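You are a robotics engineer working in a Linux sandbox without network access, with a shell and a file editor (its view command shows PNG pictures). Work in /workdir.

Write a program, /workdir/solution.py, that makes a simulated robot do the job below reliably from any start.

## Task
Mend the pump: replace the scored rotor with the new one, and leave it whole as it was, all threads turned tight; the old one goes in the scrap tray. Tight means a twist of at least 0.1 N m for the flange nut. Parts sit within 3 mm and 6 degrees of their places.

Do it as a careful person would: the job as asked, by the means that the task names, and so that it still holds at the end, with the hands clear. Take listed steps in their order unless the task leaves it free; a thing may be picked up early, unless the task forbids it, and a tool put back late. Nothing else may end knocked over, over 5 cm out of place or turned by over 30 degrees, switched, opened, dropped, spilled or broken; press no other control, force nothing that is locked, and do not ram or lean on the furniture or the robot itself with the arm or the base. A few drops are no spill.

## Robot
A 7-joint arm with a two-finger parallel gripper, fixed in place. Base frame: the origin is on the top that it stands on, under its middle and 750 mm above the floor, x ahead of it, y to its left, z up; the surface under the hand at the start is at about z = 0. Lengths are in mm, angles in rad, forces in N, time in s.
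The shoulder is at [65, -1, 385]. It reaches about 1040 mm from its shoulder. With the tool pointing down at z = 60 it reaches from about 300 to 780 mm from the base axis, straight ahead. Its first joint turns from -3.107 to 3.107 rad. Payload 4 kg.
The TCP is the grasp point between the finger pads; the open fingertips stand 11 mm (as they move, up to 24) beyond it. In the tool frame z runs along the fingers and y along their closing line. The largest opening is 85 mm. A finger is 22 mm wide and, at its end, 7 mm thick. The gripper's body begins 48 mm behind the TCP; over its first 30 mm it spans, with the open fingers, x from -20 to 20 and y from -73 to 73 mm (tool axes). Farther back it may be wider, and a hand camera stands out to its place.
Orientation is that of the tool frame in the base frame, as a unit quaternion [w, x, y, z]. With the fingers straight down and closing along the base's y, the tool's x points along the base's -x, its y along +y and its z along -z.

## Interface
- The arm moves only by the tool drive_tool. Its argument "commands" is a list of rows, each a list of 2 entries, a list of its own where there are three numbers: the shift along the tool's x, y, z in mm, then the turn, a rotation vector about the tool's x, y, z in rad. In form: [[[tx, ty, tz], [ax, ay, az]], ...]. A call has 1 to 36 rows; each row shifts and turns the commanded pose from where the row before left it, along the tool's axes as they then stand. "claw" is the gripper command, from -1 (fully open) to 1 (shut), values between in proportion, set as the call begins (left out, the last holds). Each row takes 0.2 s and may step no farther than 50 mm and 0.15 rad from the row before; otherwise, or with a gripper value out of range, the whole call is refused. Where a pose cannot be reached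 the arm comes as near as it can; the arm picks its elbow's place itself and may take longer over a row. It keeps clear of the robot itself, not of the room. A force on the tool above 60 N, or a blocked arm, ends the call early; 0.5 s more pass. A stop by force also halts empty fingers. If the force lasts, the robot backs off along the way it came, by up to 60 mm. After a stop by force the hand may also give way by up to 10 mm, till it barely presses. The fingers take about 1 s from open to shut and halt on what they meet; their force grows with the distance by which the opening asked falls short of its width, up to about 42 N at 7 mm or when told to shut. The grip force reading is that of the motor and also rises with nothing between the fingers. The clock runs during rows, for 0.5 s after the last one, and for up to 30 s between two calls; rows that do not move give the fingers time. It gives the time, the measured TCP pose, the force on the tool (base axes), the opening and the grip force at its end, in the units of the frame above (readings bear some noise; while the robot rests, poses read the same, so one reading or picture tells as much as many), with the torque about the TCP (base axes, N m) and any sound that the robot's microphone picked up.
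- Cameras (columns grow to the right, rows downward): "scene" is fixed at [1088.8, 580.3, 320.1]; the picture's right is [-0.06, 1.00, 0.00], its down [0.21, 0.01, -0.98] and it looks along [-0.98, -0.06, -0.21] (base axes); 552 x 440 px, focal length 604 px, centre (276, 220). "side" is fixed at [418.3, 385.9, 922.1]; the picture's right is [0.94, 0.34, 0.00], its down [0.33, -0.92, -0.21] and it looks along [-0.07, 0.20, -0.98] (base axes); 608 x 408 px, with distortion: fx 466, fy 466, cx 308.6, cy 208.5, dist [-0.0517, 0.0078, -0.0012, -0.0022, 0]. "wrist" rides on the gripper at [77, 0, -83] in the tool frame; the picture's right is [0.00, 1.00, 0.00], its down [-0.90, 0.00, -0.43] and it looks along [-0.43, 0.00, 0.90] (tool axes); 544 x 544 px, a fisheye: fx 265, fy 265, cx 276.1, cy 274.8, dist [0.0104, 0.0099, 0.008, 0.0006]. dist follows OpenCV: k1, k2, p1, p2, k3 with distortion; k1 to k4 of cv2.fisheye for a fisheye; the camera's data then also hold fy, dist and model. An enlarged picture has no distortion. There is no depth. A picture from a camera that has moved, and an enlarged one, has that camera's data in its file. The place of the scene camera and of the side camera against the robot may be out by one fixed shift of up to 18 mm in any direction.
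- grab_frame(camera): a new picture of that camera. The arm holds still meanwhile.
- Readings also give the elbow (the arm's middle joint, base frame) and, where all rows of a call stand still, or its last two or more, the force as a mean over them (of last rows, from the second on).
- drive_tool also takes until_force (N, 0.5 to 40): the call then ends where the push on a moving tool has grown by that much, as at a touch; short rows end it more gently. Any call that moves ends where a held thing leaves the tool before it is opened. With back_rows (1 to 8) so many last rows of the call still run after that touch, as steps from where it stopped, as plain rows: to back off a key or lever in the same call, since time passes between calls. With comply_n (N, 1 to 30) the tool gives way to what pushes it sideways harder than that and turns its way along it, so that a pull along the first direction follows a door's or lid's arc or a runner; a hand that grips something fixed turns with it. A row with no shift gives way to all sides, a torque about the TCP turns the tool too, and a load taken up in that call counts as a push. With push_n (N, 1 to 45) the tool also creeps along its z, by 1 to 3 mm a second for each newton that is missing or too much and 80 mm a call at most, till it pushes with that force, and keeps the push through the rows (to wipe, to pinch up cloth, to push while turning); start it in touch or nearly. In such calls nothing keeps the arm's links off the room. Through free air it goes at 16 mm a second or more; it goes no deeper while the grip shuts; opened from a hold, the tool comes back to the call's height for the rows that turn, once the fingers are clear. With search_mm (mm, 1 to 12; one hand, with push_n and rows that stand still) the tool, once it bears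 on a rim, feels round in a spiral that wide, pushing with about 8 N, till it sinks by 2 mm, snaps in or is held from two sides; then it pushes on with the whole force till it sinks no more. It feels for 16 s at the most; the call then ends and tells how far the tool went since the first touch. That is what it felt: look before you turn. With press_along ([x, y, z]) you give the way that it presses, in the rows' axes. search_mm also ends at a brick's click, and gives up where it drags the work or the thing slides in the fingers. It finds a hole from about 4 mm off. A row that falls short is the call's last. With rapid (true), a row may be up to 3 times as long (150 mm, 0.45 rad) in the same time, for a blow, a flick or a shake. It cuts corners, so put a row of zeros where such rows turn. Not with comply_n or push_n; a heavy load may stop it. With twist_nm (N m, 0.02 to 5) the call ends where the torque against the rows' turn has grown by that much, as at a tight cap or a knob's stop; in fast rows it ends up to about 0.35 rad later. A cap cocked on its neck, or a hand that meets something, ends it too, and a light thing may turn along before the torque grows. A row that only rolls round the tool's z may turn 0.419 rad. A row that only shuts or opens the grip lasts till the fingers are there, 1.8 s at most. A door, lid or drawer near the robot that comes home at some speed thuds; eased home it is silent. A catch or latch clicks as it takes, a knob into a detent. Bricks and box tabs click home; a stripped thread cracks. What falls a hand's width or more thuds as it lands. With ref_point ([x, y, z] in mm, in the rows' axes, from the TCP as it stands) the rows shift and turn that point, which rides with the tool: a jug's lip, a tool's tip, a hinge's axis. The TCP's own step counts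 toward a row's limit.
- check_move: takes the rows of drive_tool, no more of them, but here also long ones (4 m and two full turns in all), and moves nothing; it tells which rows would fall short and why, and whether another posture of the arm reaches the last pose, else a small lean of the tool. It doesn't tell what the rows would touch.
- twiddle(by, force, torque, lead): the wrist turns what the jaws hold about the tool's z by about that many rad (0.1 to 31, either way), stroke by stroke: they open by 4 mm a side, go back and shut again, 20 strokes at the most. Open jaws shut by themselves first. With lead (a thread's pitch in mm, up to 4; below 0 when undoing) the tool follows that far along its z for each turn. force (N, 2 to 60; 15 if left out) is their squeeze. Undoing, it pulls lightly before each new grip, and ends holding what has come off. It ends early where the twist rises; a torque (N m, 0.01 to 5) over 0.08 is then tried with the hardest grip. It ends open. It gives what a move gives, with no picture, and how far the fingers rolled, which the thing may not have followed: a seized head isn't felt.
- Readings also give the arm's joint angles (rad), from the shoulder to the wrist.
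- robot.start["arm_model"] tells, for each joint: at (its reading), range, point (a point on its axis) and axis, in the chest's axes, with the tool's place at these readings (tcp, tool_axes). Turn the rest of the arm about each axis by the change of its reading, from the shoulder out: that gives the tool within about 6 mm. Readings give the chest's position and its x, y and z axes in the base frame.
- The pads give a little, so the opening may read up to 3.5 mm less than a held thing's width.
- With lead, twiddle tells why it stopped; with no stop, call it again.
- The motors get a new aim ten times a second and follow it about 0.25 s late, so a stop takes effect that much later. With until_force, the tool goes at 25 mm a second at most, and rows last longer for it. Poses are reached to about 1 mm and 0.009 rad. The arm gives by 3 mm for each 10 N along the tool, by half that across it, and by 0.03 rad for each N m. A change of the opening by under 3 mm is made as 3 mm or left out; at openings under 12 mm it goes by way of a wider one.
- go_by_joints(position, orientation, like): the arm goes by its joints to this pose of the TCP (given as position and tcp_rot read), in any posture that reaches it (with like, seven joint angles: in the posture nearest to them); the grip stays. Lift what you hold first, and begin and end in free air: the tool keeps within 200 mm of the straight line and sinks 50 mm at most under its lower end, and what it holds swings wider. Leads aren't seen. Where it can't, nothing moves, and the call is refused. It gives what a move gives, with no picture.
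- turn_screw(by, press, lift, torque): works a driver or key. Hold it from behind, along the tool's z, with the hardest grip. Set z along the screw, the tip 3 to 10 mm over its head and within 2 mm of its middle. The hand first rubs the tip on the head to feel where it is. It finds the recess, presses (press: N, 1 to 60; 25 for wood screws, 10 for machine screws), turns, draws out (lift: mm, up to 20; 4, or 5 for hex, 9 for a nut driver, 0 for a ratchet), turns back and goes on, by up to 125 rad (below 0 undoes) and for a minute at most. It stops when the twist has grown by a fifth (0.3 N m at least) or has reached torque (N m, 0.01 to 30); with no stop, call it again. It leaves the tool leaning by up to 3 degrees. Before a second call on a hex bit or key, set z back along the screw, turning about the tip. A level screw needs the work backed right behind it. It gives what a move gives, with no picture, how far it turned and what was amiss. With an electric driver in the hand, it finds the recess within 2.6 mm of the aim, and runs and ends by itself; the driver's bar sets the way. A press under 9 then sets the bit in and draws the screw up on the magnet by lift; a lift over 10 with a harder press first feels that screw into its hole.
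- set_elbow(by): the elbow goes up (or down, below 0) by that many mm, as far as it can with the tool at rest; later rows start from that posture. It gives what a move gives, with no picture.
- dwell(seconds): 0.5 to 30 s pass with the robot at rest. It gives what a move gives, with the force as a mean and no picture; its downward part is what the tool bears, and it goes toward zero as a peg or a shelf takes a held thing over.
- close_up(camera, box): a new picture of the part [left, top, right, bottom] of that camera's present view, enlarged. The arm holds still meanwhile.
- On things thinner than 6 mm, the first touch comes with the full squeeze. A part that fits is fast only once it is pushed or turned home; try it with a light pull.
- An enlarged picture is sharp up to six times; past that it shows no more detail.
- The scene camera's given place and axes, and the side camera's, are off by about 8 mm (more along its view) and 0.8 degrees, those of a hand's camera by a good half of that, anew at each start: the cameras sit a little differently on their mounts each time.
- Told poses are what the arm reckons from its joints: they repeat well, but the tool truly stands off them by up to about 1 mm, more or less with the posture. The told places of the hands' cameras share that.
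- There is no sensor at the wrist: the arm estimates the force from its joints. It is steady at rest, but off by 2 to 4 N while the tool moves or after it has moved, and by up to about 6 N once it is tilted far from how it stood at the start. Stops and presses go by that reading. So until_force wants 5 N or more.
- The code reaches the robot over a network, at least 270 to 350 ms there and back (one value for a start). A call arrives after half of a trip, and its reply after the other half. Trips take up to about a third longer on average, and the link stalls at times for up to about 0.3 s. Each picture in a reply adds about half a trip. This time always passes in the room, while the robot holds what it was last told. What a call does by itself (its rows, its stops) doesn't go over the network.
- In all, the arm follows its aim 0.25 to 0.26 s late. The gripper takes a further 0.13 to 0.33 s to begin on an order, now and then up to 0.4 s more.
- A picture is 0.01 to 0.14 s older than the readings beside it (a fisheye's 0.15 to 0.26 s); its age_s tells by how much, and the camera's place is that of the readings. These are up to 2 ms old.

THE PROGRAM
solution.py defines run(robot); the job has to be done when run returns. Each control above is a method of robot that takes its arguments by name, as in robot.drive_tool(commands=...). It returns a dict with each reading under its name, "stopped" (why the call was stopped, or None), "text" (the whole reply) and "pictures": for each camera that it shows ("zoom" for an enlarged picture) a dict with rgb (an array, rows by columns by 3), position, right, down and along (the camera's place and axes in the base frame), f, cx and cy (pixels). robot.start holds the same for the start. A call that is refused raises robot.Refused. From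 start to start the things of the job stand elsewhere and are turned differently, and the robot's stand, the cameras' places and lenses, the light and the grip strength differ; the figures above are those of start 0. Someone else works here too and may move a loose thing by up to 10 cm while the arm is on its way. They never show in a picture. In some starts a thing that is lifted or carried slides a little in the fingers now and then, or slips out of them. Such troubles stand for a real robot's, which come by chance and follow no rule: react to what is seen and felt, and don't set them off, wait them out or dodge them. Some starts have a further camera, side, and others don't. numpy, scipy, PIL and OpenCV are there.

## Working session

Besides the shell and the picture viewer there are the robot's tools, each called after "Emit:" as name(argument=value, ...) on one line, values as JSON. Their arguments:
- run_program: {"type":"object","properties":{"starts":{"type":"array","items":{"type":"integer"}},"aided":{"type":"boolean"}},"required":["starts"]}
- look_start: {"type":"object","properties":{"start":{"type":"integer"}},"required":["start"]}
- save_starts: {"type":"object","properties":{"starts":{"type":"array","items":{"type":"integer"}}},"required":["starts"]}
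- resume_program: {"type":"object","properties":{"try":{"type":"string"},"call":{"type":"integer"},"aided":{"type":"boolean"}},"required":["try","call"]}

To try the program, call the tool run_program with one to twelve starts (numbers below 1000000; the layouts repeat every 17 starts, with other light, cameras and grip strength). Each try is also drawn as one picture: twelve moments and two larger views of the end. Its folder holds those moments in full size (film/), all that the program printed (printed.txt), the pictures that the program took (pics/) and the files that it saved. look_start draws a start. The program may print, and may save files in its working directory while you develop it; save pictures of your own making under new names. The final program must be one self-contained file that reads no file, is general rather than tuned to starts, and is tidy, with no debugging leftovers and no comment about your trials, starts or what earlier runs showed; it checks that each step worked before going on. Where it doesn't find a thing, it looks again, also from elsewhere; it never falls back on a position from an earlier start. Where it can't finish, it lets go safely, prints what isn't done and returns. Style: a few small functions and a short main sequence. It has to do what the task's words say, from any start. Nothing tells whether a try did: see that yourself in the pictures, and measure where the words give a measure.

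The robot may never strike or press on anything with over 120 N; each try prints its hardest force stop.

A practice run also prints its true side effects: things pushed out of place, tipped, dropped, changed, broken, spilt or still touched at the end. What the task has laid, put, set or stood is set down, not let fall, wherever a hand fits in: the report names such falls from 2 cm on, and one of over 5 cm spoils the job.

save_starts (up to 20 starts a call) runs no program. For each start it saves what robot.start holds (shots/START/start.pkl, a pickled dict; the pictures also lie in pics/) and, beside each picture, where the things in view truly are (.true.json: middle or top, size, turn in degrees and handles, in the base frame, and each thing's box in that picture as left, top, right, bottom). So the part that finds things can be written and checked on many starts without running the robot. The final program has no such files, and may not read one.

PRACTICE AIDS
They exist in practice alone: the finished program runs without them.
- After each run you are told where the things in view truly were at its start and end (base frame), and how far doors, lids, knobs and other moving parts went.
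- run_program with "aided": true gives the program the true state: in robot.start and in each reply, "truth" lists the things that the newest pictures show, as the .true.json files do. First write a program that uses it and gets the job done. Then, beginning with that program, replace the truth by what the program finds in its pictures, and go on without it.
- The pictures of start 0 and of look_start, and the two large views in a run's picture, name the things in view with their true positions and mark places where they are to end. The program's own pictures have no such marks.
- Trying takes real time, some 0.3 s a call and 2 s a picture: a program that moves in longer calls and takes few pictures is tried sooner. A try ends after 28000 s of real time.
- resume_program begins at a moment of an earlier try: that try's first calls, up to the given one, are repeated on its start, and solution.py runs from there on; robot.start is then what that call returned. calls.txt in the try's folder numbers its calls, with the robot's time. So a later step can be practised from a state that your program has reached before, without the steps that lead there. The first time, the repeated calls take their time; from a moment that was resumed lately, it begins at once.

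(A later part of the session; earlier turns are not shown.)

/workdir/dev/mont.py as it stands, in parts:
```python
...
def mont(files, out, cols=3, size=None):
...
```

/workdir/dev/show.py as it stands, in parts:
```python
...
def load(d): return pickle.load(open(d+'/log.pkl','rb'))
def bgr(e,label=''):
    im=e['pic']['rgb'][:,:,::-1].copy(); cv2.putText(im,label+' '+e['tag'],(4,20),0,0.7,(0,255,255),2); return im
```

```bash
cd /workdir; cat dev/v0.py; cat dev/t1.py; cat dev/show.py; cat dev/mont.py
```

```text
import numpy as np, cv2, pickle, sys
from scipy.spatial.transform import Rotation as Rot
from scipy.optimize import least_squares
sys.path.insert(0,'/workdir/dev')
from show import *
np.set_printoptions(suppress=True,linewidth=200,precision=3)
def rot(v): return Rot.from_rotvec(v).as_matrix()
def rz(a): return rot([0,0,a])
class View:
    def __init__(s,pic):
        s.pic=pic; s.rgb=pic['rgb']; s.told=np.array([pic['right'],pic['down'],pic['along']],float).T; s.mount(np.zeros(6))
        im=cv2.GaussianBlur(np.sqrt(s.rgb.astype(np.float32)+8),(0,0),0.9)
        s.gx=cv2.Sobel(im,cv2.CV_32F,1,0)/8; s.gy=cv2.Sobel(im,cv2.CV_32F,0,1)/8
    def mount(s,fix):
        s.R=s.told@rot(fix[3:]); s.eye=s.pic['position']+s.told@fix[:3]
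    def project(s,P):
        Q=(P-s.eye)@s.R; p=s.pic
        return Q[...,:2]/Q[...,2:]*p['f']+[p['cx'],p['cy']]
    def find(s,uv,n,reach):
        t=np.arange(-np.ceil(reach),np.ceil(reach)+.1,0.5)
        S=(uv[:,None]+t[None,:,None]*n[:,None]).astype(np.float32)
        gx=cv2.remap(s.gx,S,None,cv2.INTER_LINEAR); gy=cv2.remap(s.gy,S,None,cv2.INTER_LINEAR)
        a=np.linalg.norm(gx*n[:,0,None,None]+gy*n[:,1,None,None],axis=2); b=np.linalg.norm(gx*n[:,1,None,None]-gy*n[:,0,None,None],axis=2)
        pk=(a[:,1:-1]>a[:,:-2])&(a[:,1:-1]>=a[:,2:])&(a[:,1:-1]>2.5*b[:,1:-1])&(a[:,1:-1]>0.08)
        sc=pk*np.minimum(a[:,1:-1],0.5)*np.exp(-2*(t[1:-1]/reach)**2)
        i=sc.argmax(1)+1; k=np.arange(len(i))
        l,c,r=a[k,i-1],a[k,i],a[k,i+1]
        return t[i]+0.25*(l-r)/np.minimum(l-2*c+r,-1e-6), sc.max(1)>0
def circle(r,z,c=(0,0),n=60):
    a=np.linspace(0,2*np.pi,n,endpoint=False); return np.c_[c[0]+r*np.cos(a),c[1]+r*np.sin(a),np.full(n,z)]
def poly(V,z,k=10):
    V=np.array(V,float); W=np.roll(V,-1,0); t=(np.arange(k)+.5)/k
    P=(V[:,None]*(1-t[:,None])+W[:,None]*t[:,None]).reshape(-1,2); return np.c_[P,np.full(len(P),z)]
def hexa(af,z,c=(0,0),k=8):
    a=np.radians(30+60*np.arange(6)); return poly(np.c_[np.cos(a),np.sin(a)]*af/3**.5+c,z,k)
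def lozenge(R,r,z,n=160):
    a0=np.arccos((R-r)/50); q=[]
    for a in np.linspace(0,a0,8,endpoint=False): q.append([50+r*np.cos(a),r*np.sin(a)])
    A=np.array([50+r*np.cos(a0),r*np.sin(a0)]); B=R*np.array([np.cos(a0),np.sin(a0)])
    for t in np.linspace(0,1,20,endpoint=False): q.append(A+(B-A)*t)
    for a in np.linspace(a0,np.pi/2,12,endpoint=False): q.append([R*np.cos(a),R*np.sin(a)])
    q=np.array(q); h=np.vstack([q,[[0,R]],(q*[-1,1])[:0:-1]]); P=np.vstack([h,-h]); return np.c_[P,np.full(len(P),z)]
def tang(P): return np.roll(P,-1,0)-np.roll(P,1,0)
def true_pump(L):
    t=[t for e in L for t in e['truth'] if t['name']=='pump cover'][0]; y=np.radians(t['yaw']); return rz(y)@(np.round(rz(-y)@(np.array(t['centre'])*[1,1,0])/10)*10),y
def draw(v,curves,k=2):
    im=cv2.resize(v.rgb[:,:,::-1],None,fx=k,fy=k,interpolation=cv2.INTER_CUBIC)
    for P in curves:
        for u in v.project(P): cv2.circle(im,tuple(np.round(((u+0.5)*k-0.5)*16).astype(int)),14,(255,0,255),-1,cv2.LINE_AA,4)
    return im
def solve(views,x,world,reaches,free=None,prior=None,fixof=None):
    """world(x)-> list of curves ; fixof(x)-> mount"""
    x=np.array(x,float); free=np.arange(len(x)) if free is None else np.array(free)
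    def setup(x):
        if fixof:
            for v in views: v.mount(fixof(x))
        cs=world(x); return np.vstack(cs),np.vstack([tang(c) for c in cs])
    for reach in reaches:
        P,T=setup(x); obs=[]
        for v in views:
            uv=v.project(P); t=v.project(P+0.01*T)-uv; n=t[:,::-1]*[1,-1]/np.linalg.norm(t,axis=1)[:,None]
            k=v.pic['f']/np.median((P-v.eye)@v.R[:,2]); off,ok=v.find(uv,n,max(reach*k,1.5)); obs.append((uv+off[:,None]*n,n,ok,k))
        def res(y):
            z=x.copy(); z[free]=y; P,_=setup(z)
            r=[(((v.project(P)-q)*n).sum(1)/k)[ok] for v,(q,n,ok,k) in zip(views,obs)]
            if prior: r.append(prior(z))
            return np.concatenate(r)
        s=least_squares(res,x[free],loss='cauchy',f_scale=reach/3,max_nfev=8,x_scale='jac'); x[free]=s.x
    setup(x)
    return x,np.median(np.abs(s.fun)),np.mean([o[2].mean() for o in obs])
from v0 import *
d0=dict(R=39.2,r=12.2,z=45,b1=14.8,bz=61,seal=11.3,af=12,nz=56,nb=4.7,pl=78,pw=48,pz=5)
names=list(d0)
def model(d):
    c=[lozenge(d['R'],d['r'],d['z']),circle(d['b1'],d['bz']),circle(d['seal'],d['bz']),poly([[d['pl'],d['pw']],[-d['pl'],d['pw']],[-d['pl'],-d['pw']],[d['pl'],-d['pw']]],d['pz'],20)]
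    for u in(-50,50): c+=[hexa(d['af'],d['nz'],(u,0)),circle(d['nb'],d['nz'],(u,0),30)]
    return c
for s in [1,3,5,8,10,13,14,15]:
    L=load(f'runs/011_start{s}'); C,y=true_pump(L)
    vs=[View(e['pic']) for e in L if e['tag']=='pump']
    def world(x): return [c@rz(x[8]).T+[x[6],x[7],0] for c in model(dict(zip(names,x[9:])))]
    x=np.r_[np.zeros(6),C[:2],y,list(d0.values())]
    x,e,f=solve(vs,x,world,[6,5,4,3,2,1.5,1,.7],free=range(9),fixof=lambda x:x[:6])
    x,e,f=solve(vs,x,world,[1.5,1,.7,.5,.4],free=[i for i in range(len(x)) if i!=11],fixof=lambda x:x[:6])
    print(s,x[:3],np.degrees(x[3:6]),x[6:8]-C[:2],np.degrees(x[8]-y).round(2),round(e,3),round(f,2)); print('   ',dict(zip(names,x[9:].round(2).tolist())))
    if s==14: mont([draw(vs[i],world(x)) for i in(4,2)],'dev/a.png',2,900)
import pickle,sys,numpy as np,cv2
sys.path.insert(0,'dev'); from mont import mont
def load(d): return pickle.load(open(d+'/log.pkl','rb'))
def bgr(e,label=''):
    im=e['pic']['rgb'][:,:,::-1].copy(); cv2.putText(im,label+' '+e['tag'],(4,20),0,0.7,(0,255,255),2); return im
import sys, cv2, numpy as np
def mont(files, out, cols=3, size=None):
    ims=[cv2.imread(f) if isinstance(f,str) else f for f in files]
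    if size: ims=[cv2.resize(i,(size,int(i.shape[0]*size/i.shape[1])),interpolation=cv2.INTER_AREA) for i in ims]
    H=max(i.shape[0] for i in ims); W=max(i.shape[1] for i in ims)
    rows=(len(ims)+cols-1)//cols
    M=np.zeros((rows*H,cols*W,3),np.uint8)
    for k,i in enumerate(ims):
        M[k//cols*H:k//cols*H+i.shape[0],k%cols*W:k%cols*W+i.shape[1]]=i
        if isinstance(files[k],str): cv2.putText(M,files[k].split('/')[-1][:-4],(k%cols*W+3,k//cols*H+14),0,0.5,(0,255,255),1)
    cv2.imwrite(out,M)
if __name__=='__main__':
    mont(sys.argv[4:],sys.argv[1],int(sys.argv[2]),int(sys.argv[3]))
```

```bash
cd /workdir; time python3 dev/t1.py
```

```text
1 [ 4.822  3.854 -3.924] [ 0.613 -2.289  5.756] [-0.865 -0.119] -5.98 0.08 0.81
    {'R': 39.77, 'r': 12.73, 'z': 45.0, 'b1': 14.89, 'bz': 61.77, 'seal': 11.83, 'af': 12.28, 'nz': 56.2, 'nb': 3.87, 'pl': 78.23, 'pw': 48.11, 'pz': 4.96}
3 [-10.912   2.591  -2.482] [ 0.276  3.102 -6.233] [0.524 0.466] 7.17 0.107 0.83
    {'R': 39.85, 'r': 12.87, 'z': 45.0, 'b1': 14.9, 'bz': 62.15, 'seal': 11.84, 'af': 12.2, 'nz': 56.27, 'nb': 3.89, 'pl': 78.61, 'pw': 48.31, 'pz': 4.82}
5 [-0.095 -4.734 11.986] [-0.332 -0.337  0.944] [-0.25   1.925] -0.8 0.078 0.81
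    {'R': 39.91, 'r': 12.89, 'z': 45.0, 'b1': 14.95, 'bz': 61.78, 'seal': 11.9, 'af': 12.0, 'nz': 56.25, 'nb': 3.93, 'pl': 78.98, 'pw': 48.18, 'pz': 4.26}
8 [-17.456   4.391  -0.422] [  0.313   6.398 -13.946] [-1.537  0.124] 14.6 0.106 0.81
    {'R': 39.93, 'r': 12.93, 'z': 45.0, 'b1': 14.93, 'bz': 62.07, 'seal': 11.86, 'af': 12.84, 'nz': 56.17, 'nb': 3.86, 'pl': 78.81, 'pw': 48.43, 'pz': 3.73}
10 [-0.005 -0.512  1.882] [-0.002  0.383 -0.784] [-0.696 -0.361] 1.07 0.075 0.81
    {'R': 39.92, 'r': 12.92, 'z': 45.0, 'b1': 14.93, 'bz': 61.88, 'seal': 11.83, 'af': 12.11, 'nz': 56.42, 'nb': 4.03, 'pl': 78.84, 'pw': 48.28, 'pz': 4.28}
13 [-0.175  4.943  0.535] [ 0.111 -0.738  2.188] [-0.468  0.671] -2.05 0.081 0.8
    {'R': 39.93, 'r': 12.93, 'z': 45.0, 'b1': 14.93, 'bz': 61.98, 'seal': 11.81, 'af': 12.2, 'nz': 56.57, 'nb': 4.06, 'pl': 78.56, 'pw': 48.32, 'pz': 4.43}
14 [ 2.308 -0.251  1.232] [-0.22  -0.853  2.598] [-0.569 -0.226] -3.03 0.09 0.83
    {'R': 39.87, 'r': 12.84, 'z': 45.0, 'b1': 14.92, 'bz': 61.96, 'seal': 11.95, 'af': 12.17, 'nz': 56.3, 'nb': 3.83, 'pl': 78.87, 'pw': 48.2, 'pz': 3.89}
15 [ 5.121 -0.592 -9.455] [ 0.048 -0.679  0.814] [ 0.809 -1.249] -1.14 0.126 0.81
    {'R': 39.87, 'r': 12.81, 'z': 45.0, 'b1': 14.88, 'bz': 62.02, 'seal': 11.81, 'af': 12.31, 'nz': 56.3, 'nb': 3.89, 'pl': 78.32, 'pw': 48.21, 'pz': 3.92}
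real	0m8.841s
user	0m16.594s
sys	0m0.349s
```

View /workdir/dev/a.png

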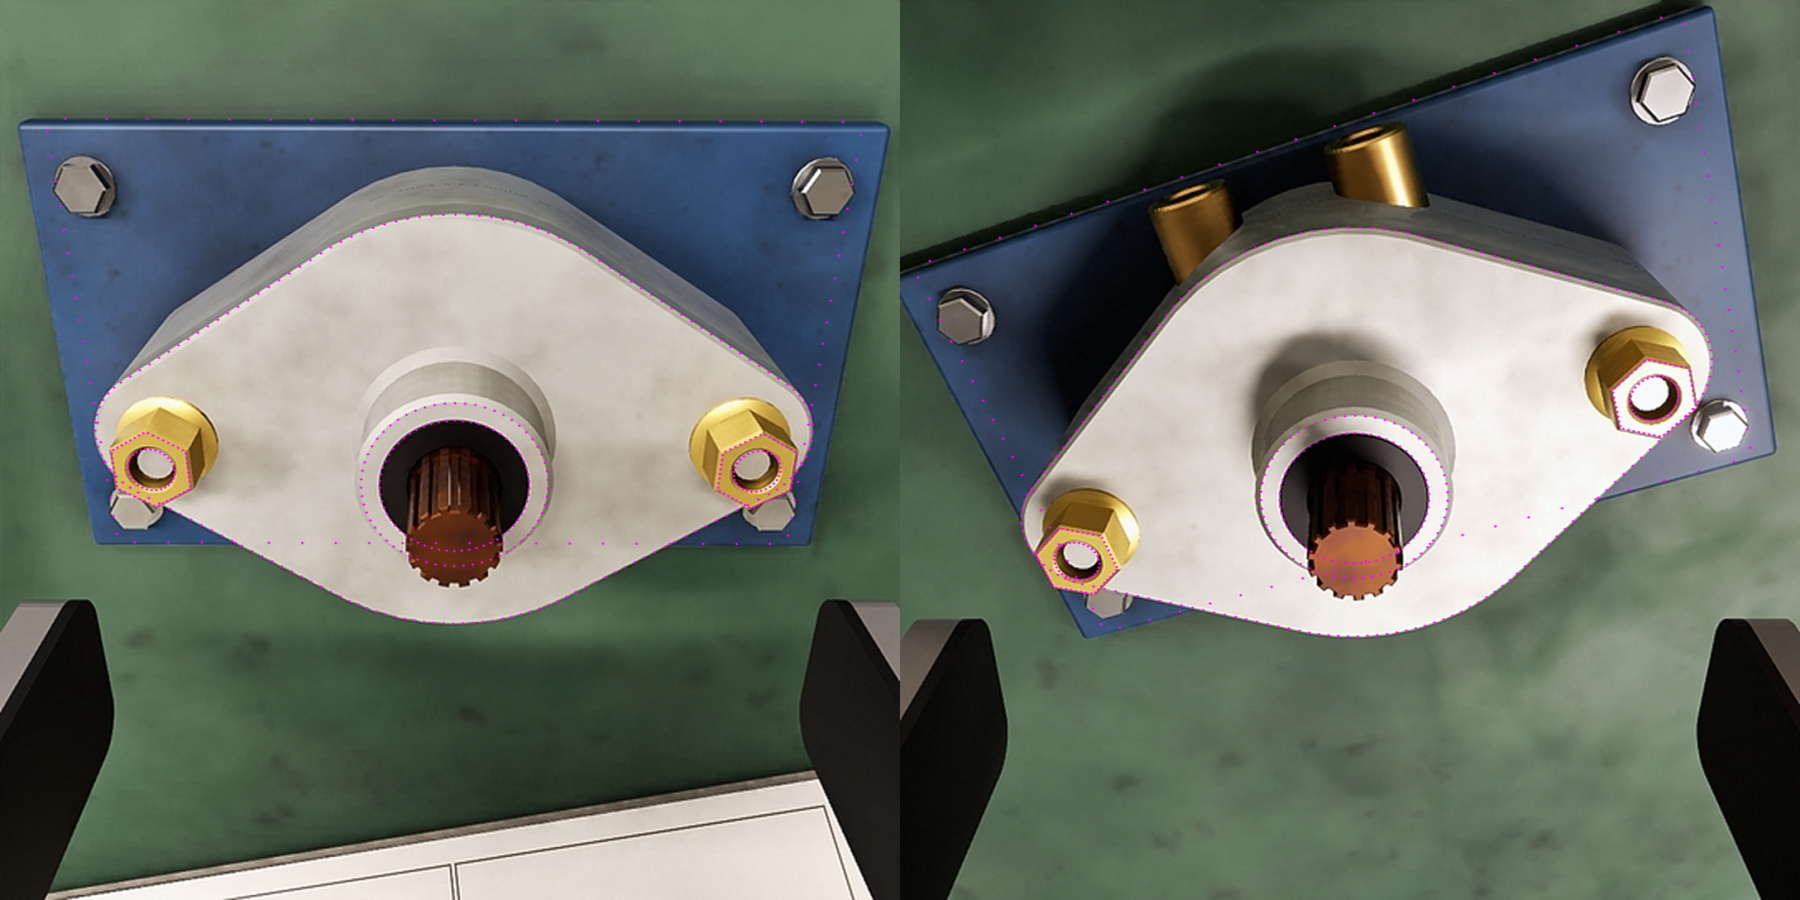

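```bash
cd /workdir; cat > dev/t2.py <<'E'
from show import *
L=load('runs/011_start14')
print([(i,e['tag']) for i,e in enumerate(L)])
sel=[e for e in L if e['tag'] in('high','survey','over','nut_on','nut_held','pump_nonuts','cover_held','open_old','ring_old','old_held','tray','tray_done')]
mont([bgr(e) for e in sel[:20]],'dev/b.png',5,400)
sel=L[24:]
mont([bgr(e) for e in sel[:30]],'dev/c.png',6,333)
print(L[1]['truth'])
E
python3 dev/t2.py
```

```text
[(0, 'high'), (1, 'survey'), (2, 'over'), (3, 'pump'), (4, 'pump'), (5, 'pump'), (6, 'pump'), (7, 'pump'), (8, 'nut_on'), (9, 'nut_held'), (10, 'nut_held'), (11, 'nut_on'), (12, 'nut_held'), (13, 'nut_held'), (14, 'pump_nonuts'), (15, 'cover_held'), (16, 'cover_held'), (17, 'open_old'), (18, 'ring_old'), (19, 'old_held'), (20, 'tray'), (21, 'tray_done'), (22, 'open_empty'), (23, 'ring_empty'), (24, 'rotor_far'), (25, 'rotor_near'), (26, 'rotor'), (27, 'rotor'), (28, 'rotor_held'), (29, 'rotor_held'), (30, 'open_new'), (31, 'ring_new'), (32, 'cover_near'), (33, 'cover'), (34, 'cover_held'), (35, 'cover_held'), (36, 'cover_held'), (37, 'pump_nonuts'), (38, 'nut_near'), (39, 'nut'), (40, 'nut_held'), (41, 'nut_over'), (42, 'nut_set'), (43, 'nut_on'), (44, 'nut_near'), (45, 'nut'), (46, 'nut_held'), (47, 'nut_over'), (48, 'nut_set'), (49, 'nut_on'), (50, 'end')]
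[{'name': 'new rotor', 'centre': [292.0, 399.0, 33.0], 'size': [39.0, 43.0, 66.0], 'yaw': -47.0, 'tilt': 0, 'foot_top_z': [0.0, 66.0]}, {'name': 'pump cover', 'centre': [510.0, 200.0, 49.0], 'size': [126.0, 80.0, 25.0], 'yaw': 0.0, 'tilt': 0, 'foot_top_z': [36.0, 61.0]}, {'name': 'flange nut', 'centre': [460.0, 200.0, 51.0], 'size': [17.0, 17.0, 11.0], 'yaw': 0.0, 'tilt': 0, 'foot_top_z': [45.0, 56.0]}, {'name': 'flange nut', 'centre': [560.0, 200.0, 51.0], 'size': [17.0, 17.0, 11.0], 'yaw': 0.0, 'tilt': 0, 'foot_top_z': [45.0, 56.0]}, {'name': 'scored rotor', 'centre': [510.0, 200.0, 46.0], 'size': [39.0, 43.0, 66.0], 'yaw': 0.0, 'tilt': 0, 'foot_top_z': [13.0, 79.0]}, {'name': 'pump scrap', 'top': [710.0, 220.0, 4.0], 'size': [114.0, 124.0], 'yaw': 0.0}, {'name': 'leaflet', 'centre': [587.0, 460.0, 133.0], 'size': [420.0, 193.0, 265.0], 'yaw': 13.0, 'tilt': 0, 'foot_top_z': [0.0, 265.0]}, {'name': 'scrap tray', 'centre': [710.0, 220.0, 16.0], 'size': [120.0, 130.0, 32.0], 'yaw': 0.0, 'tilt': 0, 'foot_top_z': [0.0, 32.0]}]
```

View /workdir/dev/b.png

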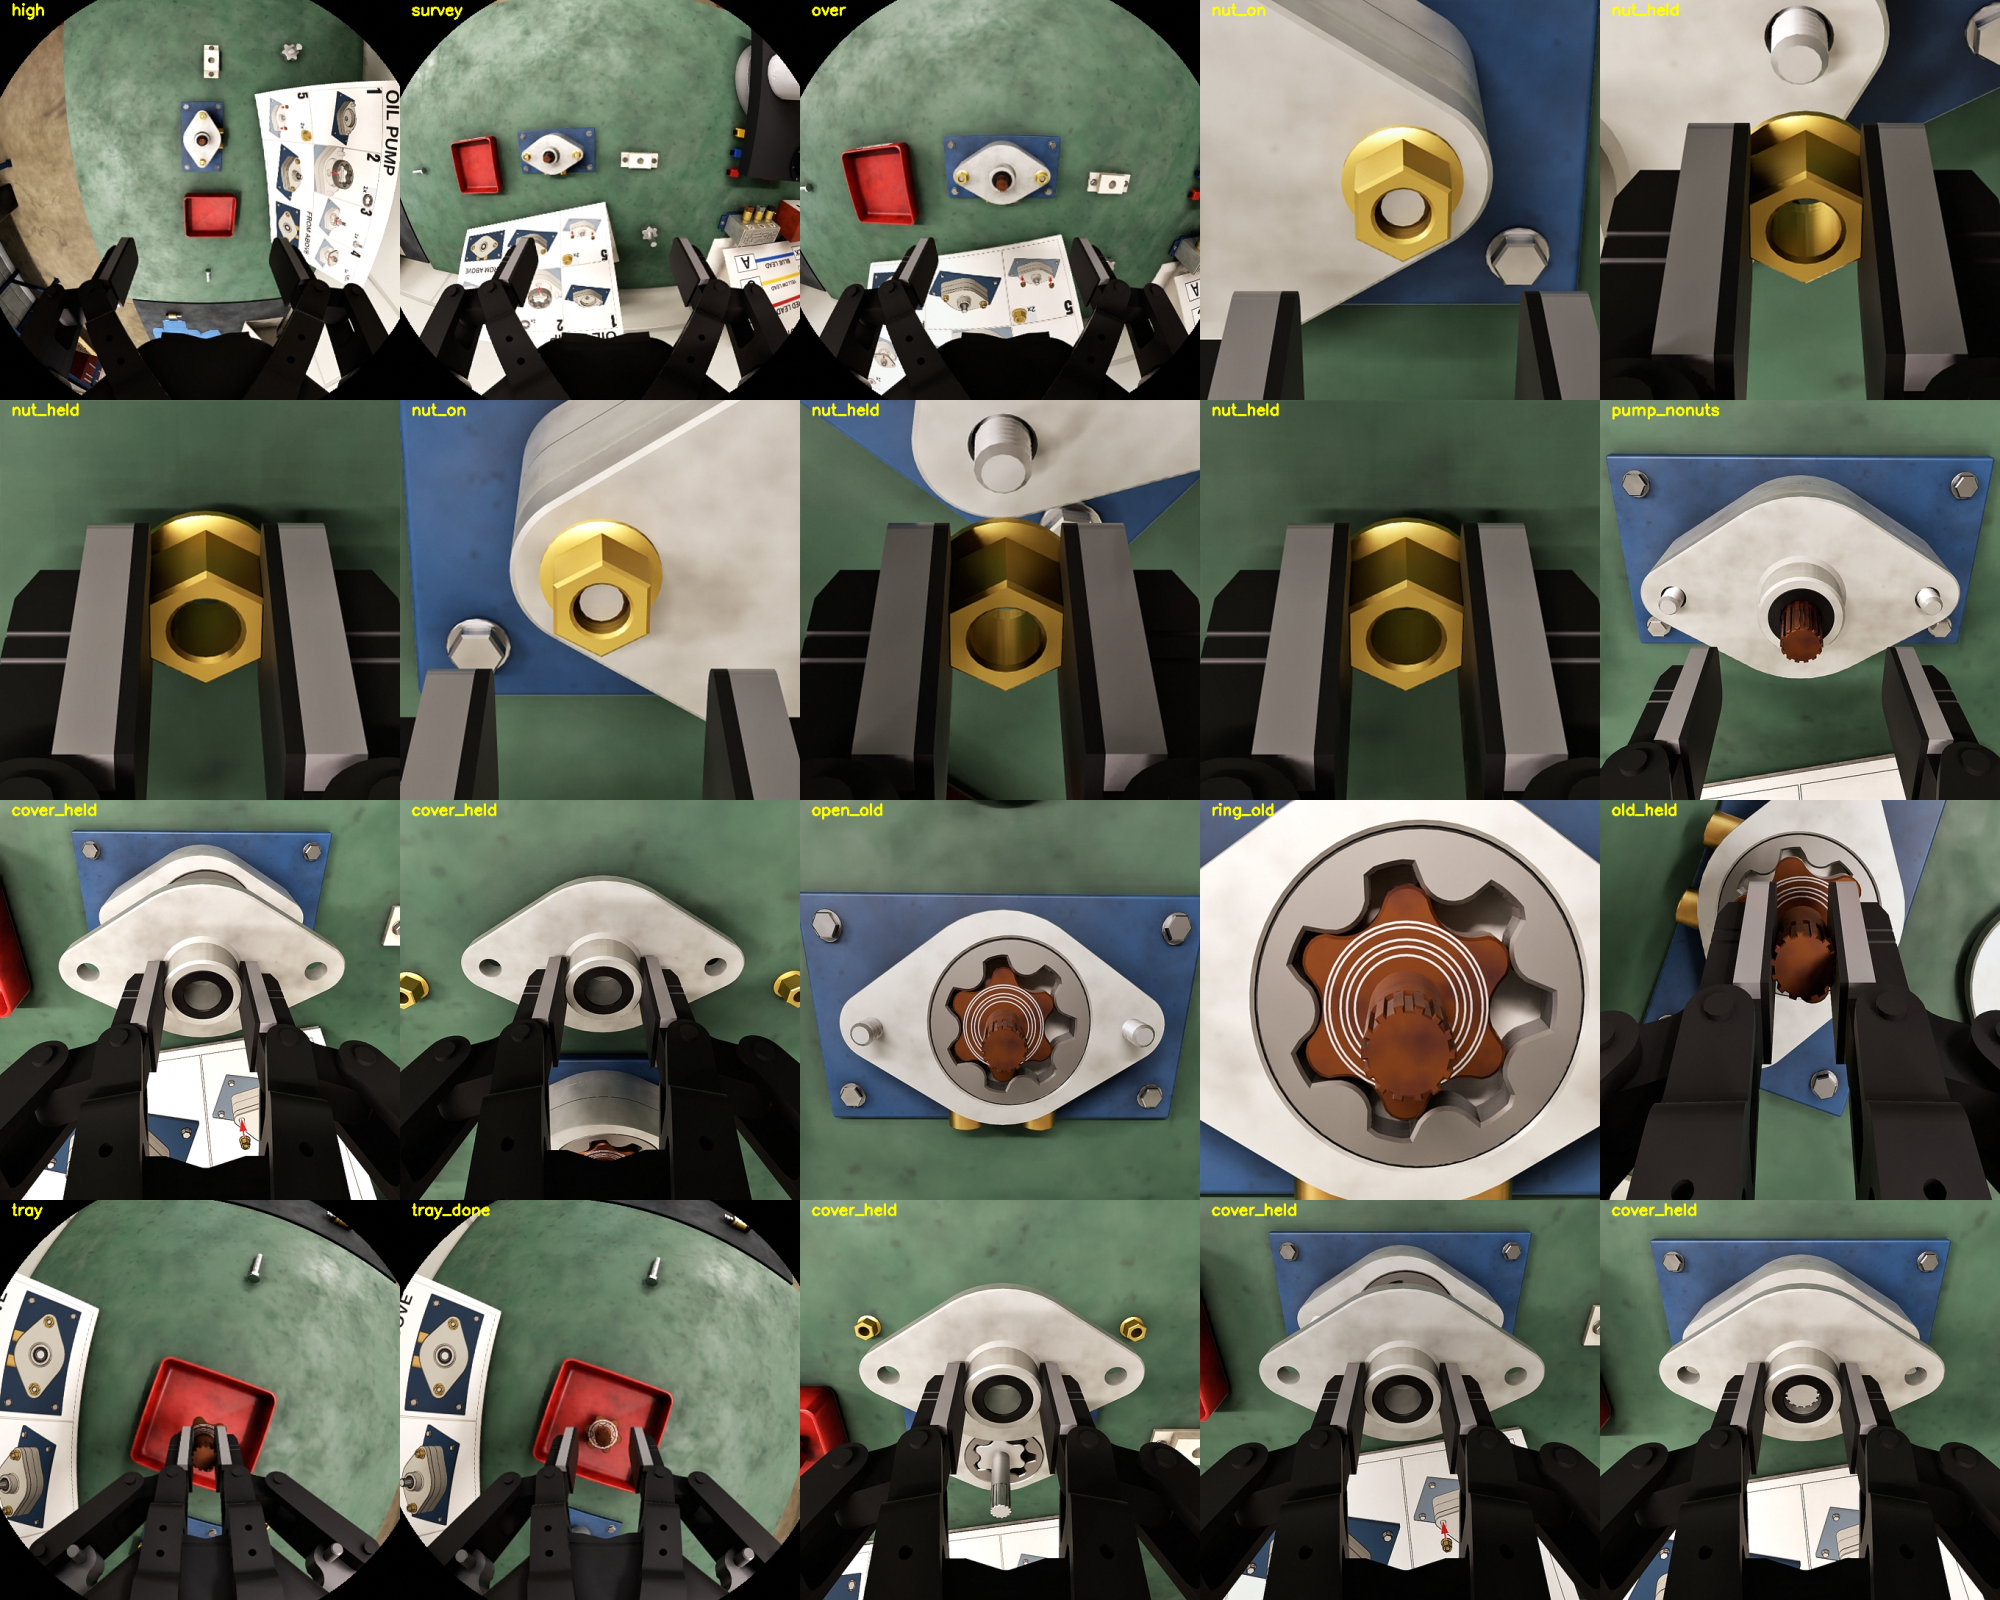

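View /workdir/dev/c.png

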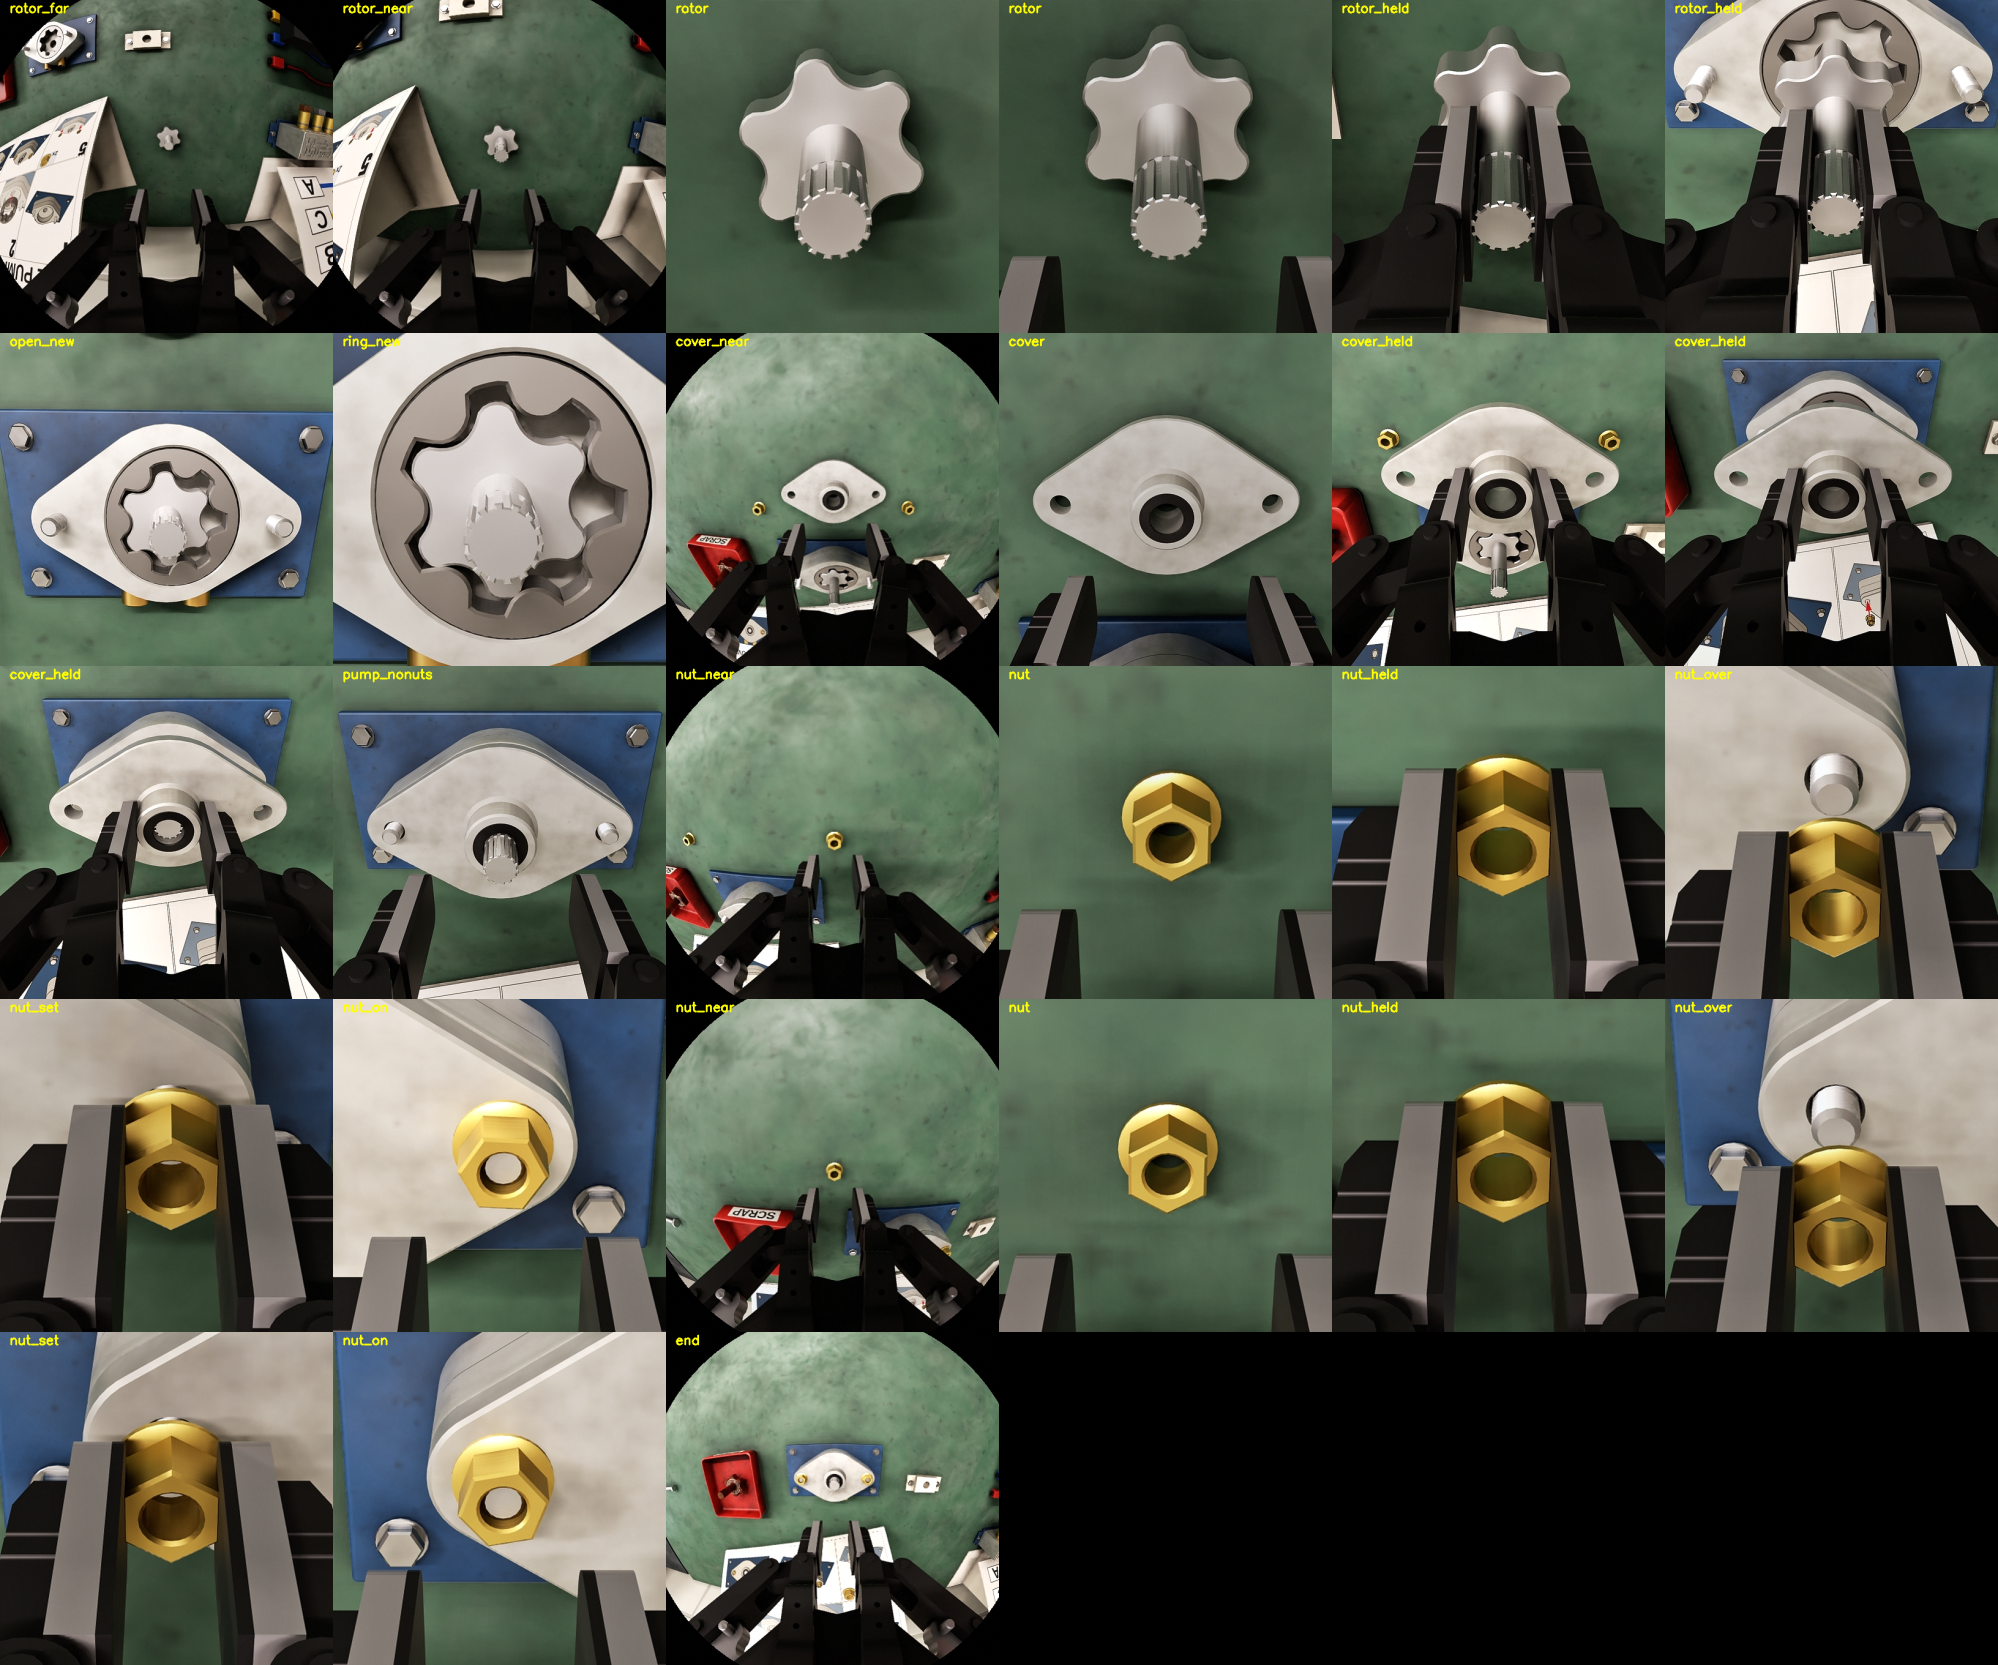

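```bash
cd /workdir; cat > dev/t3.py <<'E'
import pickle,json,glob,numpy as np
for s in range(17):
    st=pickle.load(open(f'shots/{s}/start.pkl','rb')); T={}
    for f in glob.glob(f'shots/{s}/pics/*.true.json')+glob.glob(f'shots/{s}/*.true.json'):
        d=json.load(open(f)); d=d if isinstance(d,list) else d.get('things',d)
        for t in d: T[t['name']]=t
    c=np.array(T['pump cover']['centre'][:2]); p=np.array(st['position'][:2]); y=np.radians(T['pump cover']['yaw']); R=np.array([[np.cos(y),-np.sin(y)],[np.sin(y),np.cos(y)]])
    az=lambda q:int(np.degrees(np.arctan2(q[1],q[0]-60))); re=lambda q:int(np.hypot(q[1],q[0]-60))
    n=np.array(T['new rotor']['centre'][:2]) if 'new rotor' in T else c
    print(s,'start az',az(p),re(p),'pump az',az(c),re(c),'yaw',T['pump cover']['yaw'],'d',int(np.linalg.norm(c-p)),'rotor uv',((n-c)@R).round(),re(n), 'side' in st['pictures'])
print({k:(v if k!='rgb' else v.shape) for k,v in st['pictures']['wrist'].items()})
print(st.keys())
E
python3 dev/t3.py; for s in 5 8 13; do echo == $s; grep -n -B3 -A1 "left the tool" runs/011_start$s/printed.txt | cut -c1-330; done; ls runs/011_start1
```

```text
0 start az 87 453 pump az 63 598 yaw 45.0 d 256 rotor uv [-182.   61.] 460 True
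1 start az 40 409 pump az 63 598 yaw 45.0 d 271 rotor uv [  57. -190.] 624 True
2 start az 55 445 pump az 63 598 yaw 45.0 d 168 rotor uv [-124.  -49.] 465 True
3 start az 95 446 pump az 65 552 yaw 45.0 d 279 rotor uv [-161.  105.] 464 True
4 start az 51 504 pump az 63 598 yaw 45.0 d 151 rotor uv [-222.   82.] 440 True
5 start az 91 458 pump az 63 598 yaw 45.0 d 291 rotor uv [-257.   47.] 391 True
6 start az 90 535 pump az 63 598 yaw 45.0 d 271 rotor uv [-240.  -19.] 370 True
7 start az 26 422 pump az 70 571 yaw 45.0 d 396 rotor uv [-170. -122.] 367 True
8 start az 28 398 pump az 72 526 yaw 45.0 d 367 rotor uv [-211.  105.] 431 True
9 start az 104 471 pump az 70 571 yaw 45.0 d 326 rotor uv [-167.  -74.] 389 True
10 start az 86 449 pump az 59 585 yaw 45.0 d 281 rotor uv [ 28. 108.] 645 True
11 start az 72 508 pump az 29 514 yaw 0.0 d 380 rotor uv [-213.  103.] 425 True
12 start az 78 443 pump az 62 647 yaw 45.0 d 251 rotor uv [-84.  87.] 602 True
13 start az 65 515 pump az 62 647 yaw 45.0 d 134 rotor uv [-148.   15.] 513 True
14 start az 22 514 pump az 23 492 yaw 0.0 d 23 rotor uv [-218.  199.] 461 True
15 start az 60 387 pump az 12 667 yaw 0.0 d 493 rotor uv [-248.  179.] 519 True
16 start az 80 445 pump az 72 638 yaw 45.0 d 206 rotor uv [ 98. -95.] 693 True
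{'position': array([ 58.7, 440.2, 400.4]), 'right': array([ 0.0014,  1.    , -0.0012]), 'down': array([ 9.023e-01, -7.000e-04,  4.311e-01]), 'along': array([ 0.4311, -0.0016, -0.9023]), 'f': 265.0, 'cx': 276.1, 'cy': 274.8, 'fy': 265.0, 'dist': array([0.0104, 0.0099, 0.008 , 0.0006]), 'model': 'fisheye', 'age_s': 0.252, 'rgb': (544, 544, 3)}
dict_keys(['stopped', 'text', 'clock', 'position', 'tcp_rot', 'force', 'moment', 'width', 'grip_force', 'joint angles', 'elbow', 'chest position', 'chest axes', 'pictures', 'arm_model'])
== 5
40-twidd t 466.9 p [359.8 573.4  86.3] h -116.2 F [-1.6, -0.2, -0.4] w 12.8 35.3 q3,7 [-0.717, 2.796] ez 520.9 ['fingers rolled: -12.566', 'strokes: 5', 'stopped: it has come off its thread and is still held']
41-drive t 468.4 p [359.8 573.6 106.6] h -116.2 F [-1.0, -0.5, -0.1] w 12.8 35.1 q3,7 [-0.726, 2.803] ez 532.0 []
42-   nut_held new r [110, 388, 33] -45 0; pump  [325, 537, 49] 45 0; flang [326, 395, 5] -136 0; flang [360, 573, 83] 153 1; score [325, 537, 46] 45 0; scrap [452, 693, 16] 45 0;
43:drive t 475.9 p [447.  544.4 105.4] h 8.6 F [-1.9, -1.2, -1.3] w 0.0 26.9 q3,7 [0.087, -0.756] ez 553.1 ['stopped in row 31: the held thing left the tool; the commanded pose is now the measured one']
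44-   LOST new r [110, 388, 33] -45 0; pump  [325, 537, 49] 45 0; flang [326, 395, 5] -136 0; flang [440, 544, 5] -65 0; score [325, 537, 46] 45 0; scrap [452, 693, 16] 45 0;
== 8
23-twidd t 235.9 p [183.2 467.3  90.1] h -76.1 F [0.8, -1.2, 0.0] w 12.9 34.9 q3,7 [-0.958, 2.768] ez 573.8 ['fingers rolled: -12.566', 'strokes: 5', 'stopped: it has come off its thread and is still held']
24-drive t 237.4 p [182.6 467.5 109.9] h -76.1 F [-0.1, -0.5, -1.4] w 12.9 34.7 q3,7 [-0.986, 2.789] ez 585.9 []
25-   nut_held new r [-4, 427, 33] -153 0; pump  [219, 502, 49] 45 0; flang [184, 466, 83] -166 1; flang [255, 537, 51] 45 0; score [219, 502, 46] 45 0; scrap [346, 658, 16] 45 0;
26:drive t 239.9 p [187.4 453.9 109.9] h -117.1 F [0.2, 0.7, -0.9] w 0.0 27.1 q3,7 [-0.848, 2.145] ez 616.9 ['stopped in row 6: the held thing left the tool; the commanded pose is now the measured one']
27-   LOST new r [-4, 427, 33] -153 0; pump  [219, 502, 49] 45 0; flang [269, 379, 8] 147 103; flang [255, 537, 51] 45 0; score [219, 502, 46] 45 0; scrap [346, 658, 16] 45 0;
== 13
107-drive t 572.9 p [444.3 488.1  35.7] h -45.0 F [-0.4, -1.3, 0.5] w 48.4 0.0 q3,7 [-0.014, -1.696] ez 551.9 []
108-drive t 574.4 p [445.4 488.1  35.7] h -45.0 F [-0.6, -1.2, 0.2] w 48.4 0.0 q3,7 [-0.017, -1.691] ez 554.0 []
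109-drive t 576.2 p [445.4 488.1  35.6] h -45.0 F [-1.1, -1.3, 1.2] w 32.1 22.7 q3,7 [-0.017, -1.691] ez 554.0 []
110:drive t 578.7 p [445.2 488.3 122.5] h -45.0 F [0.0, -1.6, 0.5] w 0.0 5.3 q3,7 [-0.038, -1.703] ez 605.0 ['stopped in row 7: the held thing left the tool; the commanded pose is now the measured one']
111-   cover_held outer [359, 571, 29] 45 0; new r [361, 573, 46] 165 0; pump  [447, 492, 13] 45 0; flang [360, 432, 5] -135 0; flang [538, 524, 5] -135 0; score [485, 721, 37] 45 0; scrap [488, 728, 16] 45 0;
calls.txt
film
film.png
log.pkl
pics
printed.txt
solution.py
```

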